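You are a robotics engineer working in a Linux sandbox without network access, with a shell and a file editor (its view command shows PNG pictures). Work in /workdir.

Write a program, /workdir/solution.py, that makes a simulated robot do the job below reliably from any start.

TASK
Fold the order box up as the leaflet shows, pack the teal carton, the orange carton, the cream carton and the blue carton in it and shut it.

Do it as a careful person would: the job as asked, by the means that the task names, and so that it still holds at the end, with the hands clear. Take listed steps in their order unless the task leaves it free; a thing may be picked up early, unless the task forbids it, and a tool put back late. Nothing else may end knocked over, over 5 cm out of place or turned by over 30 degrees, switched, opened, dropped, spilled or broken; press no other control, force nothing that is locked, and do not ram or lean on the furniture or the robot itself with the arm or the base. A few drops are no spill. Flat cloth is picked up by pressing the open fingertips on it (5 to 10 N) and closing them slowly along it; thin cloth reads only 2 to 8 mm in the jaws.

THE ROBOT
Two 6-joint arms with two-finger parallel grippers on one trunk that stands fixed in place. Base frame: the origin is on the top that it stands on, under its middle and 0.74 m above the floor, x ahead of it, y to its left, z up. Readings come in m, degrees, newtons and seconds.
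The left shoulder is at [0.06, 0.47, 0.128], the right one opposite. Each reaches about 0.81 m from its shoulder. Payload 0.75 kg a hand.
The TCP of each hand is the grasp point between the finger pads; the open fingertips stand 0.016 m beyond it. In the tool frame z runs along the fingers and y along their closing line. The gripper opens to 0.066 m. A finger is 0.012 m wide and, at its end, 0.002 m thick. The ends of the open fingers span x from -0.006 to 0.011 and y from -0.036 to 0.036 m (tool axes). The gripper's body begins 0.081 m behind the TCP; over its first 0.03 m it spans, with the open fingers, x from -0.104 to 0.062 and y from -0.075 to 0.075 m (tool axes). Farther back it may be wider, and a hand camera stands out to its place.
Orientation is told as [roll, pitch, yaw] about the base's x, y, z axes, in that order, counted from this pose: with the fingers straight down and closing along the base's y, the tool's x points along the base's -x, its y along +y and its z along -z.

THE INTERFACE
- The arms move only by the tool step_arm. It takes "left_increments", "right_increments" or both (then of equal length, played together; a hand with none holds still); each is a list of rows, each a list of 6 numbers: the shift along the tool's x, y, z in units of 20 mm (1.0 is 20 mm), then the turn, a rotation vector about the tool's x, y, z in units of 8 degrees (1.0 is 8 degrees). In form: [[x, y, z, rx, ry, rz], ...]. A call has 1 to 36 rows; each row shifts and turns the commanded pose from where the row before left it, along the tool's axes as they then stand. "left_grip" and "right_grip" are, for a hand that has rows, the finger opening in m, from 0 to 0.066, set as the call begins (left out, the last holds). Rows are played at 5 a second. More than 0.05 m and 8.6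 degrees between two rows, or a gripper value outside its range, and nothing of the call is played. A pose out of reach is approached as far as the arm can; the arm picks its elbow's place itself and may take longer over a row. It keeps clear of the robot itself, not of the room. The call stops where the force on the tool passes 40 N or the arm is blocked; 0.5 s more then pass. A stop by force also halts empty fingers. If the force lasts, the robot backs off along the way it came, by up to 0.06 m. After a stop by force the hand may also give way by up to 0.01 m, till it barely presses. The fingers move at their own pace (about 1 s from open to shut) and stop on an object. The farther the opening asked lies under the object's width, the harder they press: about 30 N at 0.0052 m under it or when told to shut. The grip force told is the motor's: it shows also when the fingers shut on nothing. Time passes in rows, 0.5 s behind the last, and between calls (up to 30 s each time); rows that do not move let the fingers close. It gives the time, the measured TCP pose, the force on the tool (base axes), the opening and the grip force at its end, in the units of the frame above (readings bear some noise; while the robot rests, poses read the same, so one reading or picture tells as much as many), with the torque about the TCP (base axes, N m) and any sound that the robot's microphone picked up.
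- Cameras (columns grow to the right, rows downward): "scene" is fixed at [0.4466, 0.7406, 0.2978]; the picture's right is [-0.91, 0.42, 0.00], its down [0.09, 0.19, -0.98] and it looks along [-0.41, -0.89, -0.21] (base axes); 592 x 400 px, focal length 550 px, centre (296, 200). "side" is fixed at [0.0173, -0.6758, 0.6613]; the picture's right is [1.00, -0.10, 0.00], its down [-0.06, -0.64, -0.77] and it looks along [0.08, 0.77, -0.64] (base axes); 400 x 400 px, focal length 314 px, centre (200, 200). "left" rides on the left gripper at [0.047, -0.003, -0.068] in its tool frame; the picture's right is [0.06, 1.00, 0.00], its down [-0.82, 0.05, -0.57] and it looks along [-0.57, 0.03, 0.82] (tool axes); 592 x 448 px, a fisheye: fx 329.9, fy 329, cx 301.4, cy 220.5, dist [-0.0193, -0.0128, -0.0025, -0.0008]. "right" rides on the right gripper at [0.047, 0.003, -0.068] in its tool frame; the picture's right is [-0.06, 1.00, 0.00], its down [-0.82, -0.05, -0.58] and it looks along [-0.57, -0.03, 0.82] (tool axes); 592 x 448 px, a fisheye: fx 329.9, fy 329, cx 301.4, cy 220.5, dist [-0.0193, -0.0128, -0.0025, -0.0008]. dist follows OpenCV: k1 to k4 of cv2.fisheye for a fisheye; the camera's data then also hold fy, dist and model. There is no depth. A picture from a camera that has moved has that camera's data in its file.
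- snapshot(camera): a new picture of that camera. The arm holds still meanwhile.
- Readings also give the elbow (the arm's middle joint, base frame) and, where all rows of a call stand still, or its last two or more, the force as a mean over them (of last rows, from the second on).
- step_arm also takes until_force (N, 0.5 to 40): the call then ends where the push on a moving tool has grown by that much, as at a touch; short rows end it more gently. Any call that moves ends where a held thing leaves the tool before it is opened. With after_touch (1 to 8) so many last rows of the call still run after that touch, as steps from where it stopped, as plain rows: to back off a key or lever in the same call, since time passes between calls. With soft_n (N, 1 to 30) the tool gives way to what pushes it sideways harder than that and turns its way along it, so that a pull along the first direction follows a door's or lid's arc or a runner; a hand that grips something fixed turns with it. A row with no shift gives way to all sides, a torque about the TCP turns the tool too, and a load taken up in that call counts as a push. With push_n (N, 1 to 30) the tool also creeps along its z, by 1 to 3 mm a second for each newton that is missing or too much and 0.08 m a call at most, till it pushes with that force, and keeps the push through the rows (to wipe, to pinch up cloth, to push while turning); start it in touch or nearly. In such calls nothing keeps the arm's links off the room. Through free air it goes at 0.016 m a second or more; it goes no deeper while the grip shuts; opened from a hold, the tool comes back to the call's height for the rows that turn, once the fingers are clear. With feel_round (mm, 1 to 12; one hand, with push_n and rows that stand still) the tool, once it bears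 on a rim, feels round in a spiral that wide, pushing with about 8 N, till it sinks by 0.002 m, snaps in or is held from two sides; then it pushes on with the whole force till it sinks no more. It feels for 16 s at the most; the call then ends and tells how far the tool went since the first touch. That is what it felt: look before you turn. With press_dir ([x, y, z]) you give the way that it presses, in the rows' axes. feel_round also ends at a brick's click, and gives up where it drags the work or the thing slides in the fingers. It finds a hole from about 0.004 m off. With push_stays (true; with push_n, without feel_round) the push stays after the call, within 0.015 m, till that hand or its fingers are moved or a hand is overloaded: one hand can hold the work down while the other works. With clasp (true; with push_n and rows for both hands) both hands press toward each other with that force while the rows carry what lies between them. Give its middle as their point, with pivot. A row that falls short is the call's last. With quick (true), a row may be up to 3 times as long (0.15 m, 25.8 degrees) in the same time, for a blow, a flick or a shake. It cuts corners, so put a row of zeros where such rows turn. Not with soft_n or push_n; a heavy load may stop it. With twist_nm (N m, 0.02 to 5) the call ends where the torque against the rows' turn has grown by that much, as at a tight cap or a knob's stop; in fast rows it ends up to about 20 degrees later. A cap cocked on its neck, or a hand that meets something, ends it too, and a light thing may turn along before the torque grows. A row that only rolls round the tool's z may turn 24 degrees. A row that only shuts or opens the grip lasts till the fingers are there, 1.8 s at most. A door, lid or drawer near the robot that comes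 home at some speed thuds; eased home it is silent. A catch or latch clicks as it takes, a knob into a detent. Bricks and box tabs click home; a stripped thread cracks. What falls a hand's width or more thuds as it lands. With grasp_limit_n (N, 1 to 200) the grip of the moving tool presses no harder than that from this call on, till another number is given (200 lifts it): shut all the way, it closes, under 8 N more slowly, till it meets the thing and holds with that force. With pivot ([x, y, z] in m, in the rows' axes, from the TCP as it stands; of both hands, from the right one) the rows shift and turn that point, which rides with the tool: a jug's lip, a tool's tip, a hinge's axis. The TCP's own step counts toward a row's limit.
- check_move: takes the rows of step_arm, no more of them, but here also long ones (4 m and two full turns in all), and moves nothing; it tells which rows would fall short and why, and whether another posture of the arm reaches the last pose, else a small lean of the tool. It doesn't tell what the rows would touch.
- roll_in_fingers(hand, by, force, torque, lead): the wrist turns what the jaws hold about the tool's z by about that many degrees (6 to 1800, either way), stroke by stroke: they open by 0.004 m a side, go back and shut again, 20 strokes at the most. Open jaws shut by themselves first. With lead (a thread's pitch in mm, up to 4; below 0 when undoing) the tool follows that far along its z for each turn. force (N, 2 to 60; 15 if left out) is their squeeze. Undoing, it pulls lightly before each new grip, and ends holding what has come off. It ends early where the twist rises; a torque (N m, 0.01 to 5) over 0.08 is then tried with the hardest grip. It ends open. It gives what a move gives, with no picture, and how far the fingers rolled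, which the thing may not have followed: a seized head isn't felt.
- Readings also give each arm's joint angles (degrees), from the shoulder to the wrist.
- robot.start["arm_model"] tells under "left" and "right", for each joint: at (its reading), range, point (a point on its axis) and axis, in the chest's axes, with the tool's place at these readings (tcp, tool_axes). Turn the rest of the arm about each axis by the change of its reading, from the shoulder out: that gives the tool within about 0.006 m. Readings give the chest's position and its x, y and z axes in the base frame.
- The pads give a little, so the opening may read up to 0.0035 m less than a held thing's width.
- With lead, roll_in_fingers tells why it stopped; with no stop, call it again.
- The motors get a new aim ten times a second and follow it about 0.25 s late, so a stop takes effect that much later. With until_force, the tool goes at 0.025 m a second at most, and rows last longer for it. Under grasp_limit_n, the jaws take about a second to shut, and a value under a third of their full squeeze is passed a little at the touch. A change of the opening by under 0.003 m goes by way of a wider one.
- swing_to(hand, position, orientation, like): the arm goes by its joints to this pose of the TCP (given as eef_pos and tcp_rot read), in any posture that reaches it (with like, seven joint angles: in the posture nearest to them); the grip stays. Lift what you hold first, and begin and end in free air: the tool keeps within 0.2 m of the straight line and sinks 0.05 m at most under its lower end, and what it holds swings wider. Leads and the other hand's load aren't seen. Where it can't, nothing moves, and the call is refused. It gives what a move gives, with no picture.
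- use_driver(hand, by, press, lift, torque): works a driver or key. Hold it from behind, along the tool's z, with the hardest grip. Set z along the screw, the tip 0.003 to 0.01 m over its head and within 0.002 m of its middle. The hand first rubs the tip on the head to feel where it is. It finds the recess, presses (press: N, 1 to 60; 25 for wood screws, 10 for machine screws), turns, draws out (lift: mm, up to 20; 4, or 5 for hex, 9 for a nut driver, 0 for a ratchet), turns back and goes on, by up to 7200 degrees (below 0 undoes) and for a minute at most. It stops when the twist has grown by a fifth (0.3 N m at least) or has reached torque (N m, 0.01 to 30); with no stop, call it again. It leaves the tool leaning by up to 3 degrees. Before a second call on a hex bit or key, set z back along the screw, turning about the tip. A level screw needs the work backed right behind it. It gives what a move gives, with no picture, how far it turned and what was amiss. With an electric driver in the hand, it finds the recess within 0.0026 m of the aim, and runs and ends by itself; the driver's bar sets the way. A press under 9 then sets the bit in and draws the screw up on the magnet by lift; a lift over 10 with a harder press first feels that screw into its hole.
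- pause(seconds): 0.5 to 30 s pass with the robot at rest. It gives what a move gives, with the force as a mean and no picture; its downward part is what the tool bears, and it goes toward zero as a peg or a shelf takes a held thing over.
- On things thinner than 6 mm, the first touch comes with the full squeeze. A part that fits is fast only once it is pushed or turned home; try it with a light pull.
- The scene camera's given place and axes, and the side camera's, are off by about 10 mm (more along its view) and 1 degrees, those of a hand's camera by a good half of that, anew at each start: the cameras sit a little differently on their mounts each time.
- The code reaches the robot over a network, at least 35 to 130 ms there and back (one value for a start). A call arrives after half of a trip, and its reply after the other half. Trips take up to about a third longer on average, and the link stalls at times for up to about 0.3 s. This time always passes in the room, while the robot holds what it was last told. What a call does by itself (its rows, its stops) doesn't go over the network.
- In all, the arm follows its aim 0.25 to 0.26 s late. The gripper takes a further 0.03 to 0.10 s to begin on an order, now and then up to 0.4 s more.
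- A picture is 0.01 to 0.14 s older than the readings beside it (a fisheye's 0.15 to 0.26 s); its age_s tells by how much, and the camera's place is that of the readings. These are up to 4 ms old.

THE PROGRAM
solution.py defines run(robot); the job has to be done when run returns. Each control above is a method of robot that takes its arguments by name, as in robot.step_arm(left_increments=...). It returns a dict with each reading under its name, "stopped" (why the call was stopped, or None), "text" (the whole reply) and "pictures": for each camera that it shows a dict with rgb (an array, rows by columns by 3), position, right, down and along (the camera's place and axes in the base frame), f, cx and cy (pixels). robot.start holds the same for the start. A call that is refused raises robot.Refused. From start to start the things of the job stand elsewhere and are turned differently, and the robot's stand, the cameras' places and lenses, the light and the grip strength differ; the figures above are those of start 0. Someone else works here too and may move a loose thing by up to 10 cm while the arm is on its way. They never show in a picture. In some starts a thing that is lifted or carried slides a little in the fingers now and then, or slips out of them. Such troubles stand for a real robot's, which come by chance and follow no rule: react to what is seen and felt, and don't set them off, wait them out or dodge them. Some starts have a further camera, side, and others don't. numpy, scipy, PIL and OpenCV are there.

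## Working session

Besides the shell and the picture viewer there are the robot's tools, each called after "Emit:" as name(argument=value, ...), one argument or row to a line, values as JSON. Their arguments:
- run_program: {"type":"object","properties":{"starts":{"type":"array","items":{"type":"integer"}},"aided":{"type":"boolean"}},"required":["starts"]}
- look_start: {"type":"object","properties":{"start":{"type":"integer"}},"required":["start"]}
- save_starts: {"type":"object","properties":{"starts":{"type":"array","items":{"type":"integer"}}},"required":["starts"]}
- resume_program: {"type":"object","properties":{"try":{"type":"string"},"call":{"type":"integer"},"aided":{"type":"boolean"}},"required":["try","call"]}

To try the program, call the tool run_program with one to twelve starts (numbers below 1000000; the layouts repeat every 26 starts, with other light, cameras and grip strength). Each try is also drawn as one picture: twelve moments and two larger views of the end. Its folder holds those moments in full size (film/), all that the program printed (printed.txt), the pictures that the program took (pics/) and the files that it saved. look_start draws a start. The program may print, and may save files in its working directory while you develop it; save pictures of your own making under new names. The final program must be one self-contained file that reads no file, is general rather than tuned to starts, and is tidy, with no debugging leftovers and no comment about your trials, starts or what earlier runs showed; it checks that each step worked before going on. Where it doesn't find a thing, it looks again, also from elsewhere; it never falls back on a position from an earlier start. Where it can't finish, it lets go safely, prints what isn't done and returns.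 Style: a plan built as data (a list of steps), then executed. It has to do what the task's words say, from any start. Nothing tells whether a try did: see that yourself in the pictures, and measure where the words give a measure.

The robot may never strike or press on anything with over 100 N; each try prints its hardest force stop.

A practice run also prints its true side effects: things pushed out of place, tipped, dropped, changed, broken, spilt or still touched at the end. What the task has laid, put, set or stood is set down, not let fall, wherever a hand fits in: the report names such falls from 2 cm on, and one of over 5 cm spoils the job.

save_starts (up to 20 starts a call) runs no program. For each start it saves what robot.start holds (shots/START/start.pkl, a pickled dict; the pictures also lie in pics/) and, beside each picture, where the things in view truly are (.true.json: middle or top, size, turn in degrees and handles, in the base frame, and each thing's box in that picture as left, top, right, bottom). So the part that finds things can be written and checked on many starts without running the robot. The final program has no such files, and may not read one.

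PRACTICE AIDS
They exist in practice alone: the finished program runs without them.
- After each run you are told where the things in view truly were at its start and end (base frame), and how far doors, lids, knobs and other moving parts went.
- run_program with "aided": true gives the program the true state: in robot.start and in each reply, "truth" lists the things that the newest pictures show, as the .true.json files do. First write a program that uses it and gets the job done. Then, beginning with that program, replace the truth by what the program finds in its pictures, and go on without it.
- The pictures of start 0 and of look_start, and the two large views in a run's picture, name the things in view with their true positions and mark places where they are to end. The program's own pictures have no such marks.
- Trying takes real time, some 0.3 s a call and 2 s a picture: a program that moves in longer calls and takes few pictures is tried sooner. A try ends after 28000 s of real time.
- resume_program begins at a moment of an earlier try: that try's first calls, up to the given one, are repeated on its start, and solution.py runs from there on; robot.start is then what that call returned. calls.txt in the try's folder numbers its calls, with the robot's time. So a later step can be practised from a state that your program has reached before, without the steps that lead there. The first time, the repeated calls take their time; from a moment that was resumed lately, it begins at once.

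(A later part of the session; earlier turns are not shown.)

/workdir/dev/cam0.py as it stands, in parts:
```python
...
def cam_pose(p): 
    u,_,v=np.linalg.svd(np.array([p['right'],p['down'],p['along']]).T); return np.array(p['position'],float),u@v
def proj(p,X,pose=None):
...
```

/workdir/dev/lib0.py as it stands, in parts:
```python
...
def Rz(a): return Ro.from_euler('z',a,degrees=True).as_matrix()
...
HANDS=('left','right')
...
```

View /workdir/tmp/a.png

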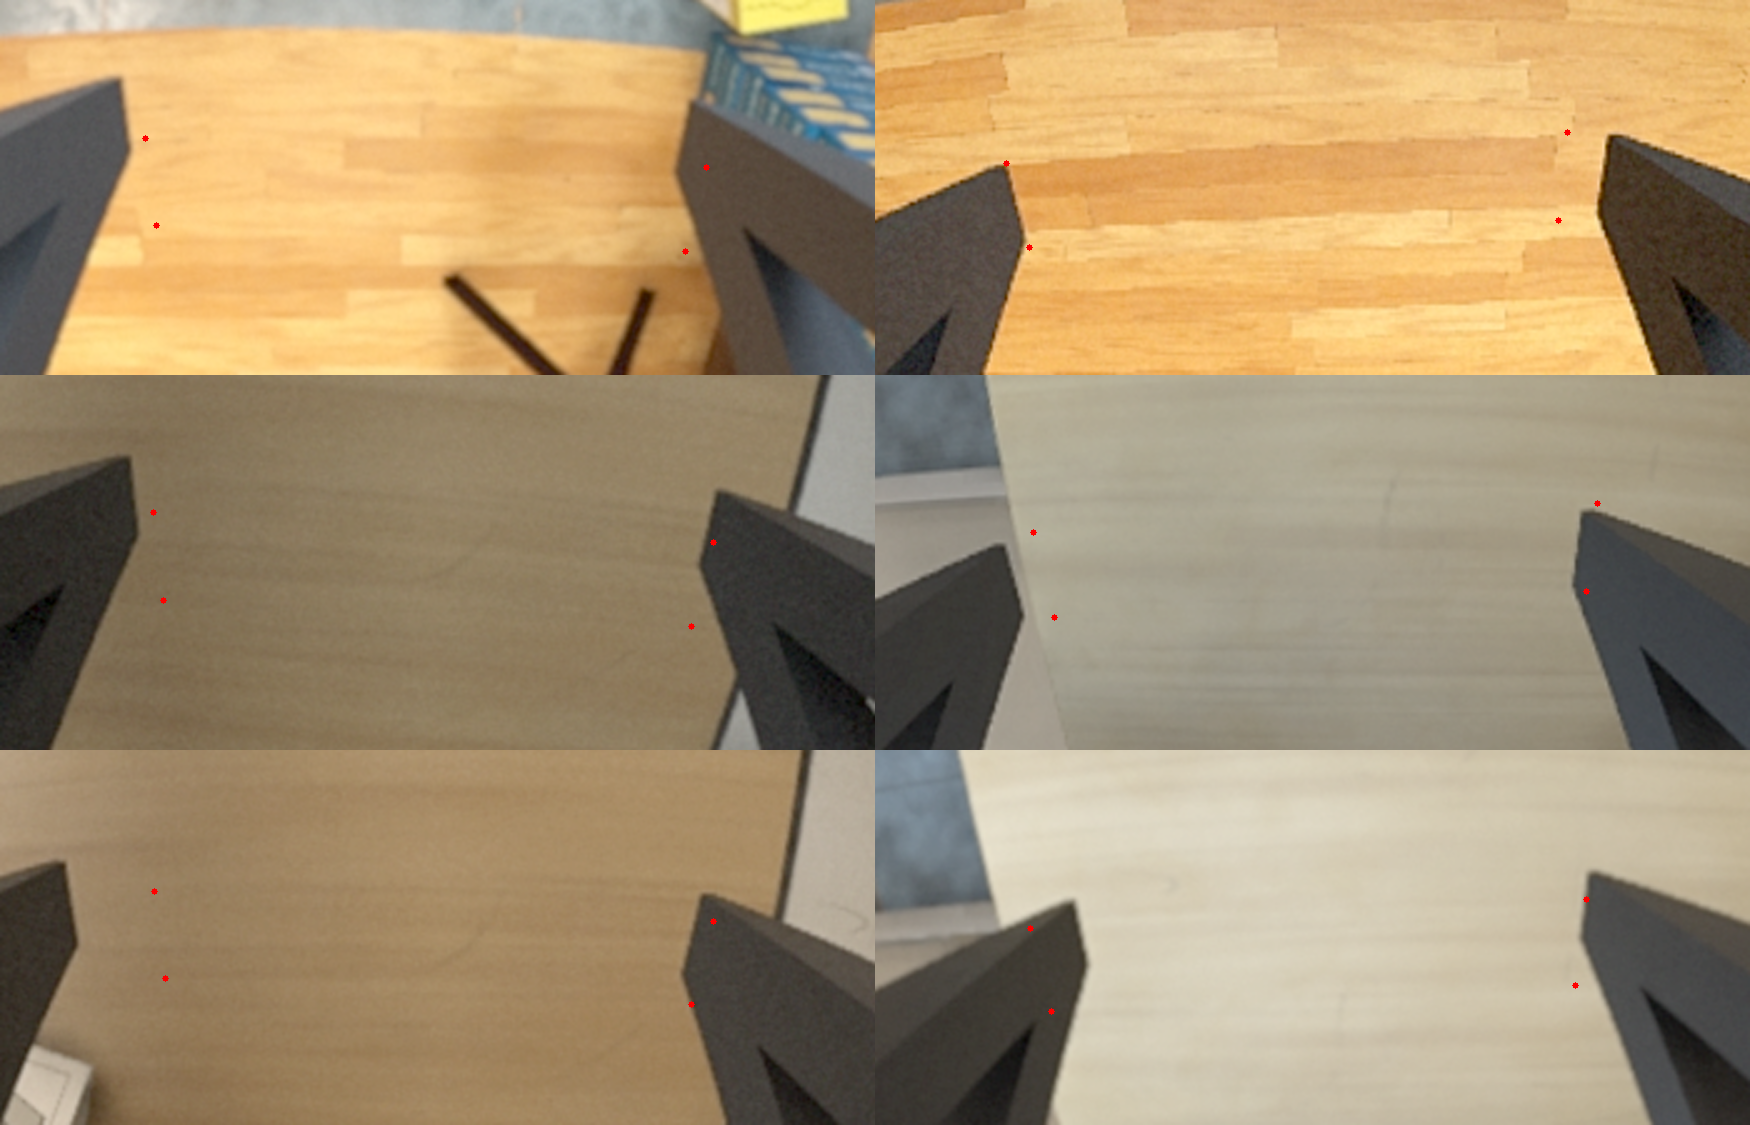

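```bash
cd /workdir; cat > tmp/a.py <<'E'
import sys,pickle; sys.path.insert(0,'dev')
from lib0 import *; from cam0 import *
from scipy.optimize import least_squares
from scipy.ndimage import map_coordinates, gaussian_filter
def corners(rgb,side,hand):
    g=gaussian_filter(rgb.astype(float).max(2),.7)
    s=1 if side<0 else -1
    ro=np.radians(3.4 if hand=='left' else -3.4);Rr=np.array([[np.cos(ro),-np.sin(ro)],[np.sin(ro),np.cos(ro)]])
    T=np.array([[-60*s,26],[0,0],[4*s,29],[-20*s,88]])@Rr.T
    def samples(T):
        P=[];N=[];I=[]
        for i in range(3):
            d=T[i+1]-T[i];l=np.linalg.norm(d);d=d/l
            for t in np.arange(5,l-4,2.):P.append(T[i]+d*t);N.append(s*np.array([d[1],-d[0]]));I.append(i)
        return np.array(P),np.array(N),np.array(I)
    P,N,I=samples(T)
    xs,ys=np.meshgrid(np.arange(-50,51)+301-s*118,np.arange(110,215));O=np.stack([xs,ys],-1).reshape(-1,1,2)
    f=lambda m:map_coordinates(g,[m[...,1],m[...,0]],order=1)
    lg=lambda m:np.log(f(m)+15)
    sc=np.minimum(lg(O+P+3*N)-lg(O+P-3*N),.6).mean(1);T=T+O[sc.argmax(),0]
    for it in range(2):
        P,N,I=samples(T);t=np.arange(-6,6.1,.25);pr=f(P[:,None]+N[:,None]*t[None,:,None]);gr=pr[:,4:]-pr[:,:-4];Q=P+N*t[2:-2][gr.argmax(1)][:,None]
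        Ls=[cv2.fitLine(Q[I==i].astype(np.float32),cv2.DIST_HUBER,.3,.01,.01).ravel() for i in range(3)]
        def X(a,b): return a[2:]+a[:2]*np.linalg.solve(np.array([a[:2],-b[:2]]).T,b[2:]-a[2:])[0]
        on=lambda l,p:l[2:]+l[:2]*((p-l[2:])@l[:2])
        T=np.array([on(Ls[0],T[0]),X(Ls[0],Ls[1]),X(Ls[1],Ls[2]),on(Ls[2],T[3])])
    return T,sc.max()
def ray(p,m):
    x=cv2.fisheye.undistortPoints(np.array(m,float).reshape(-1,1,2),np.array([[p['f'],0,p['cx']],[0,p['fy'],p['cy']],[0,0,1]]),np.array(p['dist'])).reshape(-1,2);return np.c_[x,np.ones(len(x))]
D=[]
for s in range(28):
    d=pickle.load(open(f'shots/{s}/start.pkl','rb'))
    for h in HANDS:
        p=d['pictures'][h];(a,sa),(b,sb)=corners(p['rgb'],-1,h),corners(p['rgb'],1,h)
        R=Ro.from_euler('xyz',[-35.1,0,86.6 if h=='left' else 93.4],degrees=True).as_matrix();c=np.array([.047,-.003 if h=='left' else .003,-.068])
        if min(sa,sb)<.5: continue
        ra,rb=ray(p,a)@R.T,ray(p,b)@R.T
        out=[]
        for i in range(4):  # point with separation .066 along y
            A=np.array([ra[i],-rb[i]]).T;t=np.linalg.lstsq(A,[0,-.066,0],rcond=None)[0];out.append(c+(ra[i]*t[0]+rb[i]*t[1])/2)
        pl=[np.cross(r[i],r[i+1]) for r in(ra,rb) for i in(0,2)]
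        dirs=[np.cross(pl[0],pl[2]),np.cross(pl[1],pl[3])]
        D.append(np.r_[out[1],out[2],out[2]-out[1],dirs[0]/dirs[0][2]/1e3,dirs[1]/dirs[1][2]/1e3,out[0],out[3]]*1e3)
D=np.array(D);np.set_printoptions(precision=2);print(len(D));print(np.median(D,0));print(D.mean(0));print(D.std(0));print(D[:8,:15])
E
python3 tmp/a.py
```

```text
49
[  8.45  -0.48  16.96  -2.01  -0.46  16.74 -10.42  -0.01   0.12  -0.33  -0.01   1.     0.17  -0.     1.    20.07  -0.16 -17.52  -6.06  -0.42  -6.49]
[  9.11  -0.63  17.24  -1.32  -0.65  17.37 -10.43  -0.02   0.13  -0.33  -0.01   1.     0.17  -0.     1.    20.31  -0.38 -17.2   -5.29  -0.57  -6.  ]
[4.71 3.25 5.67 4.72 3.25 5.72 0.15 0.12 0.21 0.03 0.06 0.   0.01 0.01 0.   2.93 2.64 2.32 4.75 3.11 3.47]
[[ 12.53  -1.42  11.58   2.15  -1.58  11.53 -10.38  -0.16  -0.04  -0.32  -0.01   1.     0.19   0.     1.  ]
 [ 12.12   1.88  15.79   1.85   1.97  15.78 -10.28   0.09  -0.01  -0.32  -0.01   1.     0.17  -0.01   1.  ]
 [ 13.74  -3.78  17.96   3.6   -3.6   18.23 -10.14   0.17   0.27  -0.27   0.1    1.     0.19  -0.01   1.  ]
 [  9.95   0.72  10.05  -0.47   0.62   9.82 -10.42  -0.1   -0.23  -0.34  -0.01   1.     0.17  -0.     1.  ]
 [ 14.67  -1.55  14.72   3.76  -1.49  14.68 -10.91   0.06  -0.04  -0.28  -0.17   1.     0.18   0.01   1.  ]
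 [  8.11  -1.1   13.29  -2.33  -1.1   13.35 -10.44  -0.01   0.06  -0.35  -0.02   1.     0.18  -0.01   1.  ]
 [ 14.24  -5.99   6.11   3.9   -6.08   6.1  -10.34  -0.08  -0.01  -0.33  -0.02   1.     0.18  -0.01   1.  ]
 [  4.25   3.8   24.99  -6.04   3.8   25.24 -10.29  -0.     0.24  -0.34   0.01   1.     0.16  -0.     1.  ]]
```

```bash
cd /workdir; cat > tmp/fit1.py <<'E'
import sys,pickle; sys.path.insert(0,'dev')
from lib0 import *; from cam0 import *
from scipy.optimize import least_squares
from scipy.ndimage import map_coordinates, gaussian_filter
log,am=pickle.load(open('runs/005_start2/log.pkl','rb'))
pics=[e for e in log if e[0]=='pic'][:28];poses=pickle.load(open('tmp/poses.pkl','rb'))
# counter-clockwise half outline (white on the left)
H=[[(0,-172.5),(36,-172.5)],[(38,-176),(69,-176)],[(71,-172.5),(91,-172.5),(94.5,-121)],[(97,-120),(97,-72)],[(99.5,-70),(99.5,-128.4),(133,-128.4),(142.7,-109),(142.7,-69)],[(144.5,-68),(144.5,68)],
 [(142.7,70),(142.7,104),(132.5,123.8),(99.5,123.8),(99.5,70)],[(96.5,71),(96.5,119)],[(108,133),(120,146),(132,169),(132,229.5),(93,245)],[(86.5,253),(75.3,292.4),(0,292.4)],[(71.5,-67),(35.5,-67),(35.5,-62.7),(71.5,-62.7),(71.5,-67)]]
P=[];N=[];D=[];ID=[];segs=[]
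for pl in H:
    for a,b in zip(pl,pl[1:]):
        a=np.array(a)/1e3;b=np.array(b)/1e3;l=np.linalg.norm(b-a);d=(b-a)/l;segs.append((a,b))
        for t in (np.arange(.003,l-.0025,.003) if l>.006 else [l/2]):
            for s in(1,-1):
                S=np.array([s,1,1]);P.append(S*[*(a+d*t),.003]);N.append(S*[d[1],-d[0],0]);D.append(S*[*d,0]);ID.append(len(segs)-1)
P=np.array(P);N=np.array(N);D=np.array(D);ID=np.array(ID)
out=[];RES=[]
for e,(c,R) in zip(pics,poses):
    p=e[3];rgb=p['rgb'].astype(float);g=gaussian_filter(rgb.mean(2),.5)
    dark=(gaussian_filter(rgb.max(2),1)<62).astype(np.uint8);dark=cv2.dilate(cv2.morphologyEx(dark,cv2.MORPH_OPEN,np.ones((13,13))),np.ones((11,11)))
    for rg in(10,5,3):
        m=proj(p,P,(c,R));t=proj(p,P+D*1e-4,(c,R))-m;t/=np.linalg.norm(t,axis=1)[:,None]+1e-12;n=t[:,::-1]*[1,-1];n*=np.sign(((proj(p,P+N*1e-4,(c,R))-m)*n).sum(1))[:,None]
        s=np.arange(-rg-1,rg+1.1,.25);mm=m[:,None]+n[:,None]*s[None,:,None];v=map_coordinates(g,[mm[...,1],mm[...,0]],order=1,cval=np.nan)
        gr=v[:,:-8]-v[:,8:];ok=~np.isnan(gr).any(1);gr=np.nan_to_num(gr);k=gr.argmax(1);Q=m+n*s[4:-4][k][:,None]
        ok&=(gr.max(1)>18)&(map_coordinates(dark,[Q[:,1],Q[:,0]],order=0)==0)&(k>0)&(k<gr.shape[1]-1)
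        def res(x): return ((proj(p,P[ok],(c+x[:3],Ro.from_rotvec(x[3:]).as_matrix()@R))-Q[ok])*n[ok]).sum(1)
        o=least_squares(res,np.zeros(6),loss='cauchy',f_scale=rg*.15,x_scale=.01);c=c+o.x[:3];R=Ro.from_rotvec(o.x[3:]).as_matrix()@R
    sc=np.abs(((proj(p,P+N*1e-3,(c,R))-proj(p,P,(c,R)))*n).sum(1))[ok]
    RES.append(np.c_[ID[ok],-o.fun/sc,sc]);I=o.jac.T@o.jac
    out.append((e[2],c,R,I,e[4],p))
    if len(out)%5==0: print(e[2],ok.sum(),np.median(np.abs(o.fun)).round(2),np.sqrt(np.diag(np.linalg.inv(I)))*1e3)
RES=np.vstack(RES)
for i,(a,b) in enumerate(segs):
    r=RES[RES[:,0]==i];
    if len(r): print(a*1e3,b*1e3,len(r),np.median(r[:,1]).round(2),np.median(r[r[:,2]>=np.median(r[:,2]),1]).round(2))
pickle.dump((out,am),open('tmp/pnp.pkl','wb'))
E
python3 tmp/fit1.py
cat > tmp/cal.py <<'E'
import sys,pickle; sys.path.insert(0,'dev')
from lib0 import *; from cam0 import *; from kin import *
from scipy.optimize import least_squares
np.set_printoptions(precision=2)
out,am=pickle.load(open('tmp/pnp.pkl','rb'))
c0=np.array([.154,.023,0]);M=Rz(-83.7)
for h in HANDS:
    K=Kin(am[h]);O=[o for o in out if o[0]==h]
    Rm=Ro.from_euler('xyz',[-35.1,0,86.6 if h=='left' else 93.4],degrees=True).as_matrix();cm=np.array([.047,-.003 if h=='left' else .003,-.068])
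    Q=[];T=[]
    for o in O:
        c,R=cam_pose(o[5]);Rt=R@Rm.T;q=K.ik(c-Rt@cm,Rt,np.radians(np.array(o[4][h+'_joint angles'])[IDX]));Q.append(q)
        p,Rt,J,Pt=K.fk(q,True);ms=[(Pt[1]+Pt[2])/2,(Pt[2]+Pt[4])/2,(Pt[4]+p)/2];m=[1,.8,.9]
        T.append([sum(np.cross(ms[k]-Pt[j],[0,0,-9.8*m[k]])@J[3:,j] for k in range(3) if j<=(1,3,5)[k]) for j in range(6)])
    for mode in(0,1,2):
        def res(x):
            r=[]
            for o,q,t in zip(O,Q,T):
                dq=x[:6].copy()
                if mode>0: dq+=x[12:18]*t
                p,R=K.fk(q+dq);c=p+R@(cm+x[6:9]);Rc=R@Ro.from_rotvec(x[9:12]).as_matrix()@Rm
                if mode>1: Rb=Ro.from_rotvec(x[21:24]).as_matrix();c=Rb@(c-K.pt[0])+K.pt[0]+x[18:21];Rc=Rb@Rc
                r.append(np.r_[(M.T@(c-c0)-o[1])*1e3,np.degrees(Ro.from_matrix(M.T@Rc@o[2].T).as_rotvec())*3])
            return np.r_[np.ravel(r),x*5]
        o=least_squares(res,np.zeros(24),loss='soft_l1');r=o.fun[:-24].reshape(-1,6)/[1,1,1,3,3,3]
        print(h,mode,'dq',np.degrees(o.x[:6]),'cam',o.x[6:9]*1e3,np.degrees(o.x[9:12]),'comp',np.degrees(o.x[12:18]),'base',o.x[18:21]*1e3,np.degrees(o.x[21:]),'\n   rms',r.std(0))
    print(r.T)
E
python3 tmp/cal.py
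```

```text
left 344 0.25 [0.1933 0.6877 0.4292 1.5276 1.1518 1.6266]
left 272 0.24 [0.6079 0.7274 0.6873 1.7254 2.837  1.89  ]
right 458 0.25 [0.3966 0.8414 0.4945 1.9772 1.5647 1.1063]
right 374 0.24 [0.1654 0.3196 0.2024 0.844  0.8135 0.9703]
right 357 0.24 [0.3931 0.2607 0.3694 1.0564 1.7846 0.858 ]
[  38. -176.] [  69. -176.] 66 -0.29 -0.28
[  71.  -172.5] [  91.  -172.5] 68 0.06 0.27
[  91.  -172.5] [  94.5 -121. ] 333 -0.27 -0.22
[  97. -120.] [ 97. -72.] 394 0.26 0.7
[ 99.5 -70. ] [  99.5 -128.4] 494 -0.68 -0.38
[  99.5 -128.4] [ 133.  -128.4] 260 -0.02 -0.03
[ 133.  -128.4] [ 142.7 -109. ] 170 -0.45 -0.54
[ 142.7 -109. ] [142.7 -69. ] 436 -0.0 -0.13
[144.5 -68. ] [144.5  68. ] 1710 0.0 0.0
[142.7  70. ] [142.7 104. ] 407 -0.13 -0.15
[142.7 104. ] [132.5 123.8] 259 -0.12 -0.16
[132.5 123.8] [ 99.5 123.8] 428 -0.01 -0.01
[ 99.5 123.8] [99.5 70. ] 745 -0.19 -0.02
[96.5 71. ] [ 96.5 119. ] 662 0.0 0.18
[108. 133.] [120. 146.] 215 -0.03 -0.02
[120. 146.] [132. 169.] 290 -0.32 -0.26
[132. 169.] [132.  229.5] 690 -0.03 -0.03
[132.  229.5] [ 93. 245.] 393 0.51 0.52
[ 86.5 253. ] [ 75.3 292.4] 293 0.31 0.31
[ 75.3 292.4] [  0.  292.4] 506 -0.07 -0.3
[ 71.5 -67. ] [ 35.5 -67. ] 401 -0.16 -0.02
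[ 35.5 -67. ] [ 35.5 -62.7] 38 -0.55 -0.5
[ 35.5 -62.7] [ 71.5 -62.7] 422 0.02 0.01
[ 71.5 -62.7] [ 71.5 -67. ] 34 -0.01 0.0
left 0 dq [-0.22 -0.55  0.69  1.47 -0.67  0.43] cam [-6.41  0.63  1.13] [-0.28  0.83 -0.43] comp [0. 0. 0. 0. 0. 0.] base [0. 0. 0.] [0. 0. 0.] 
   rms [0.84 0.7  1.15 0.12 0.24 0.24]
left 1 dq [-0.23 -1.1   0.34  1.46 -0.55  0.45] cam [-6.45  0.67  2.3 ] [-0.27  0.88 -0.45] comp [-0.    0.08  0.07  1.94  0.58 -0.01] base [0. 0. 0.] [0. 0. 0.] 
   rms [0.92 0.68 0.76 0.08 0.26 0.23]
left 2 dq [-0.26 -0.49 -0.62  1.43 -0.84  0.31] cam [-6.27  0.7   2.66] [-0.23  0.91 -0.31] comp [-0.    0.01  0.22  1.09  0.45 -0.01] base [-3.16  2.55  2.47] [0.42 0.18 0.26] 
   rms [0.67 0.71 0.64 0.08 0.22 0.23]
[[ 0.8   1.18 -0.25 -0.77 -0.64  0.2  -0.33  0.31  0.05  0.34 -0.31  0.41  0.22 -1.57]
 [ 0.27 -0.21 -0.11 -1.1   0.61 -0.38  0.32  0.19  0.73 -0.5   0.34  1.3  -1.58 -0.28]
 [ 0.06  0.04  1.   -0.69 -1.39  0.35  0.31  0.25  0.07 -0.24 -1.01  0.26 -0.35  0.88]
 [ 0.   -0.02 -0.07 -0.1   0.09 -0.04  0.03 -0.19  0.06  0.03 -0.04  0.09  0.09  0.01]
 [-0.01 -0.02 -0.1  -0.19 -0.67  0.1  -0.14 -0.04  0.04  0.16 -0.04  0.24  0.04  0.27]
 [ 0.07  0.01 -0.13  0.05  0.04  0.11 -0.21  0.47 -0.23 -0.06  0.06 -0.42  0.46  0.01]]
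right 0 dq [ 1.4   0.08 -0.04 -2.27 -1.51 -0.5 ] cam [-0.02  1.9   2.78] [ 0.27  0.07 -0.5 ] comp [0. 0. 0. 0. 0. 0.] base [0. 0. 0.] [0. 0. 0.] 
   rms [1.53 1.13 1.14 0.23 0.33 0.33]
right 1 dq [ 1.41  0.35 -1.65 -2.2  -1.5  -0.48] cam [-0.    1.86  2.81] [ 0.31  0.1  -0.48] comp [-0.   -0.03  0.41  1.33  0.34 -0.02] base [0. 0. 0.] [0. 0. 0.] 
   rms [1.46 1.27 0.96 0.22 0.31 0.33]
right 2 dq [ 0.37  0.12 -1.22 -2.35 -1.53 -0.78] cam [0.21 1.24 2.79] [ 0.28 -0.   -0.79] comp [-0.   -0.03  0.32  0.88  0.43 -0.02] base [-5.6   2.26  0.4 ] [-0.16  0.17  0.37] 
   rms [1.46 0.76 0.98 0.13 0.31 0.33]
[[-2.07 -3.97  1.21  0.42  0.97 -0.8  -0.65  0.38  0.44  0.1   0.36 -0.45 -0.62  2.36]
 [ 1.03  0.19 -0.13 -0.42  1.5  -1.11  0.15  0.16  1.06 -1.1   0.02  0.3  -0.77 -0.54]
 [ 0.18  0.13  0.36 -2.87 -1.7   0.6   0.87 -0.48 -0.04 -0.3  -0.05 -0.24  0.38  0.94]
 [ 0.01 -0.06  0.09  0.09 -0.05  0.09 -0.06  0.03  0.02 -0.34  0.24 -0.08  0.17 -0.09]
 [-0.07 -0.24  0.22  0.42  0.83  0.11 -0.16  0.02  0.08  0.06 -0.37 -0.03 -0.14 -0.35]
 [ 0.05 -0.07  0.06  0.08 -0.33  0.15 -0.43  0.41 -0.28 -0.54  0.51  0.03  0.63 -0.17]]
```

```bash
cd /workdir; cat > tmp/cal.py <<'E'
import sys,pickle; sys.path.insert(0,'dev')
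from lib0 import *; from cam0 import *; from kin import *
from scipy.optimize import least_squares
np.set_printoptions(precision=2)
out,am=pickle.load(open('tmp/pnp.pkl','rb'))
c0=np.array([.154,.023,0]);M=Rz(-83.7)
for h in HANDS:
    K=Kin(am[h]);O=[o for o in out if o[0]==h]
    Rm=Ro.from_euler('xyz',[-35.1,0,86.6 if h=='left' else 93.4],degrees=True).as_matrix();cm=np.array([.047,-.003 if h=='left' else .003,-.068])
    Q=[];T=[];S=[]
    for o in O:
        c,R=cam_pose(o[5]);Rt=R@Rm.T;q=K.ik(c-Rt@cm,Rt,np.radians(np.array(o[4][h+'_joint angles'])[IDX]));Q.append(q)
        p,Rt,J,Pt=K.fk(q,True);ms=[(Pt[1]+Pt[2])/2,(Pt[2]+Pt[4])/2,(Pt[4]+p)/2+Rt@[-.01,0,0]];m=[1,.8,.9]
        T.append([sum(np.cross(ms[k]-Pt[j],[0,0,-9.8*m[k]])@J[3:,j] for k in range(3) if j<=(1,3,5)[k]) for j in range(6)])
    Q=np.array(Q);T=np.array(T);S=np.vstack([np.zeros(6),np.diff(Q,axis=0)])
    def res(x):
        r=[]
        for o,q,t in zip(O,Q,T):
            p,R,J,_=K.fk(q+x[:6],True);c=p+R@(cm+x[6:9]);Rc=R@Ro.from_rotvec(x[9:12]).as_matrix()@Rm
            Jc=J.copy();Jc[:3]+=np.cross(J[3:].T,c-p).T
            e=np.r_[M@o[1]+c0-c,Ro.from_matrix(M@o[2]@Rc.T).as_rotvec()]
            r.append((e,np.linalg.solve(Jc,e)))
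        return np.array(r)
    o=least_squares(lambda x:np.r_[(res(x)[:,0]*[1e3,1e3,1e3,170,170,170]).ravel(),x*5],np.zeros(12),loss='soft_l1')
    r=np.degrees(res(o.x)[:,1])
    for j in range(6): print(h,j,'res',r[:,j],'\n     tau',T[:,j],'\n      dq',np.degrees(S[:,j]).round(0))
E
python3 tmp/cal.py
```

```text
left 0 res [ 0.05 -0.11 -0.08 -0.04  0.44  0.13  0.09  0.12  0.16  0.07  0.11 -0.01 -0.27  0.08] 
     tau [0. 0. 0. 0. 0. 0. 0. 0. 0. 0. 0. 0. 0. 0.] 
      dq [  0.   5.  -0.   3. -18.  15.   5.  -7.  -4.   9. -16.  10.   0.  -4.]
left 1 res [-0.21 -0.39 -0.16  0.15 -0.01 -0.06  0.16 -0.09 -0.07 -0.08 -0.09 -0.32 -0.01  0.11] 
     tau [4.32 7.04 6.79 4.37 3.34 3.22 5.16 5.4  4.15 3.85 5.14 7.7  7.77 3.42] 
      dq [  0.  26.  -1. -23.  -8.  -4.  17.   2. -12.  -2.  11.  25.  -1. -40.]
left 2 res [ 0.18  0.76  0.57 -0.4  -0.62 -0.12 -0.12  0.16 -0.04 -0.11 -0.15  0.78  0.22 -0.12] 
     tau [3.88 3.74 3.54 3.57 3.45 3.76 3.75 3.78 3.94 3.85 3.9  3.8  3.94 3.88] 
      dq [  0. -33.  -6.  54.  20.  -1. -35.  -2.  26.   2. -12. -38.  -0.  32.]
left 3 res [-0.01  0.09  0.18 -0.04 -1.32 -0.34  0.   -0.1  -0.23 -0.47 -0.59  0.17  0.19  0.08] 
     tau [-0.01  0.03  0.06  0.01 -0.13 -0.08 -0.06  0.08  0.1  -0.13 -0.1  -0.01  0.   -0.01] 
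      dq [  0.  -2.  -3.   5.  14.  -3. -10.  -0. -10.  17.  12. -20.   2.  -3.]
left 4 res [ 0.04 -0.45 -0.51  0.33  1.05  0.17  0.07 -0.18  0.35  0.13  0.2  -0.68 -0.15 -0.26] 
     tau [ 0.07 -0.08 -0.24  0.07  0.3   0.47  0.02  0.05  0.47  0.41  0.4   0.07  0.19  0.07] 
      dq [  0.  16.  17. -52. -29.  -6.  46.   1. -42.  -1.   4.  38.  -7.  15.]
left 5 res [ 0.04 -0.04  0.2  -0.01  1.43  0.26  0.36 -0.27  0.61  0.5   0.38  0.42 -0.74  0.12] 
     tau [-0.   -0.   -0.   -0.   -0.   -0.    0.   -0.   -0.   -0.04  0.04 -0.    0.   -0.  ] 
      dq [   0.    5.   -1.    5.  -28.   18.  -48.  112.  -27. -112.  136.  -56.   28.  -33.]
right 0 res [ 0.04 -0.27 -0.1   0.1   0.82  0.06  0.1   0.05  0.37  0.21  0.12 -0.1  -0.29  0.27] 
     tau [0. 0. 0. 0. 0. 0. 0. 0. 0. 0. 0. 0. 0. 0.] 
      dq [  0.   8.  -0.  -0. -17.  10.   9.  -6.  -7.   7. -10.  12.   0.  -9.]
right 1 res [-0.41 -1.19  0.84  0.22 -0.07  0.17 -0.02  0.31 -0.05  0.17  0.   -0.11  0.14  0.3 ] 
     tau [5.66 8.31 8.11 5.63 5.1  4.69 6.31 6.68 5.72 5.28 6.66 9.   9.05 4.93] 
      dq [  0.  29.   0. -27.  -3.  -6.  13.   4. -10.  -3.  13.  26.  -0. -41.]
right 2 res [ 0.6   1.87 -1.57 -0.89 -0.36 -0.03  0.17 -0.55  0.16 -0.25  0.04  0.04 -0.28 -0.14] 
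     tau [3.89 3.67 3.46 3.58 3.39 3.68 3.83 3.78 3.94 3.85 3.86 3.9  3.98 3.88] 
      dq [  0. -43.  -5.  67.  15.   2. -34.  -6.  27.   4. -18. -44.   0.  44.]
right 3 res [ 0.1   0.27  0.3   0.01 -1.75 -0.57 -0.01  0.1  -0.76 -0.95 -0.21 -0.    0.11  0.13] 
     tau [-0.03  0.04  0.09 -0.02 -0.2  -0.21  0.07 -0.08 -0.03 -0.1  -0.32 -0.03 -0.13 -0.04] 
      dq [  0.  -4.  -5.   9.  21.   6. -27.   1.   4.  17.   4. -26.   4.  -4.]
right 4 res [-0.17 -1.08  0.77  1.05  0.64 -0.13 -0.32  0.37  0.19  0.04 -0.31 -0.04  0.08 -0.4 ] 
     tau [ 0.06 -0.07 -0.2   0.08  0.23  0.34  0.08  0.01  0.52  0.4   0.23  0.09  0.17  0.08] 
      dq [  0.  23.  13. -59. -27.  -6.  44.   2. -46.   4.   9.  40.  -7.   4.]
right 5 res [ 0.17 -0.06 -0.03  0.17  1.76  0.53 -0.24  0.5   0.65  0.21  0.66  0.01  0.42  0.18] 
     tau [-0.   -0.   -0.   -0.   -0.   -0.   -0.   -0.   -0.    0.04 -0.04 -0.   -0.01 -0.  ] 
      dq [   0.    6.   -3.    4.  -31.    5.   88. -126.   80.   46. -171.  106.  -30.   21.]
```

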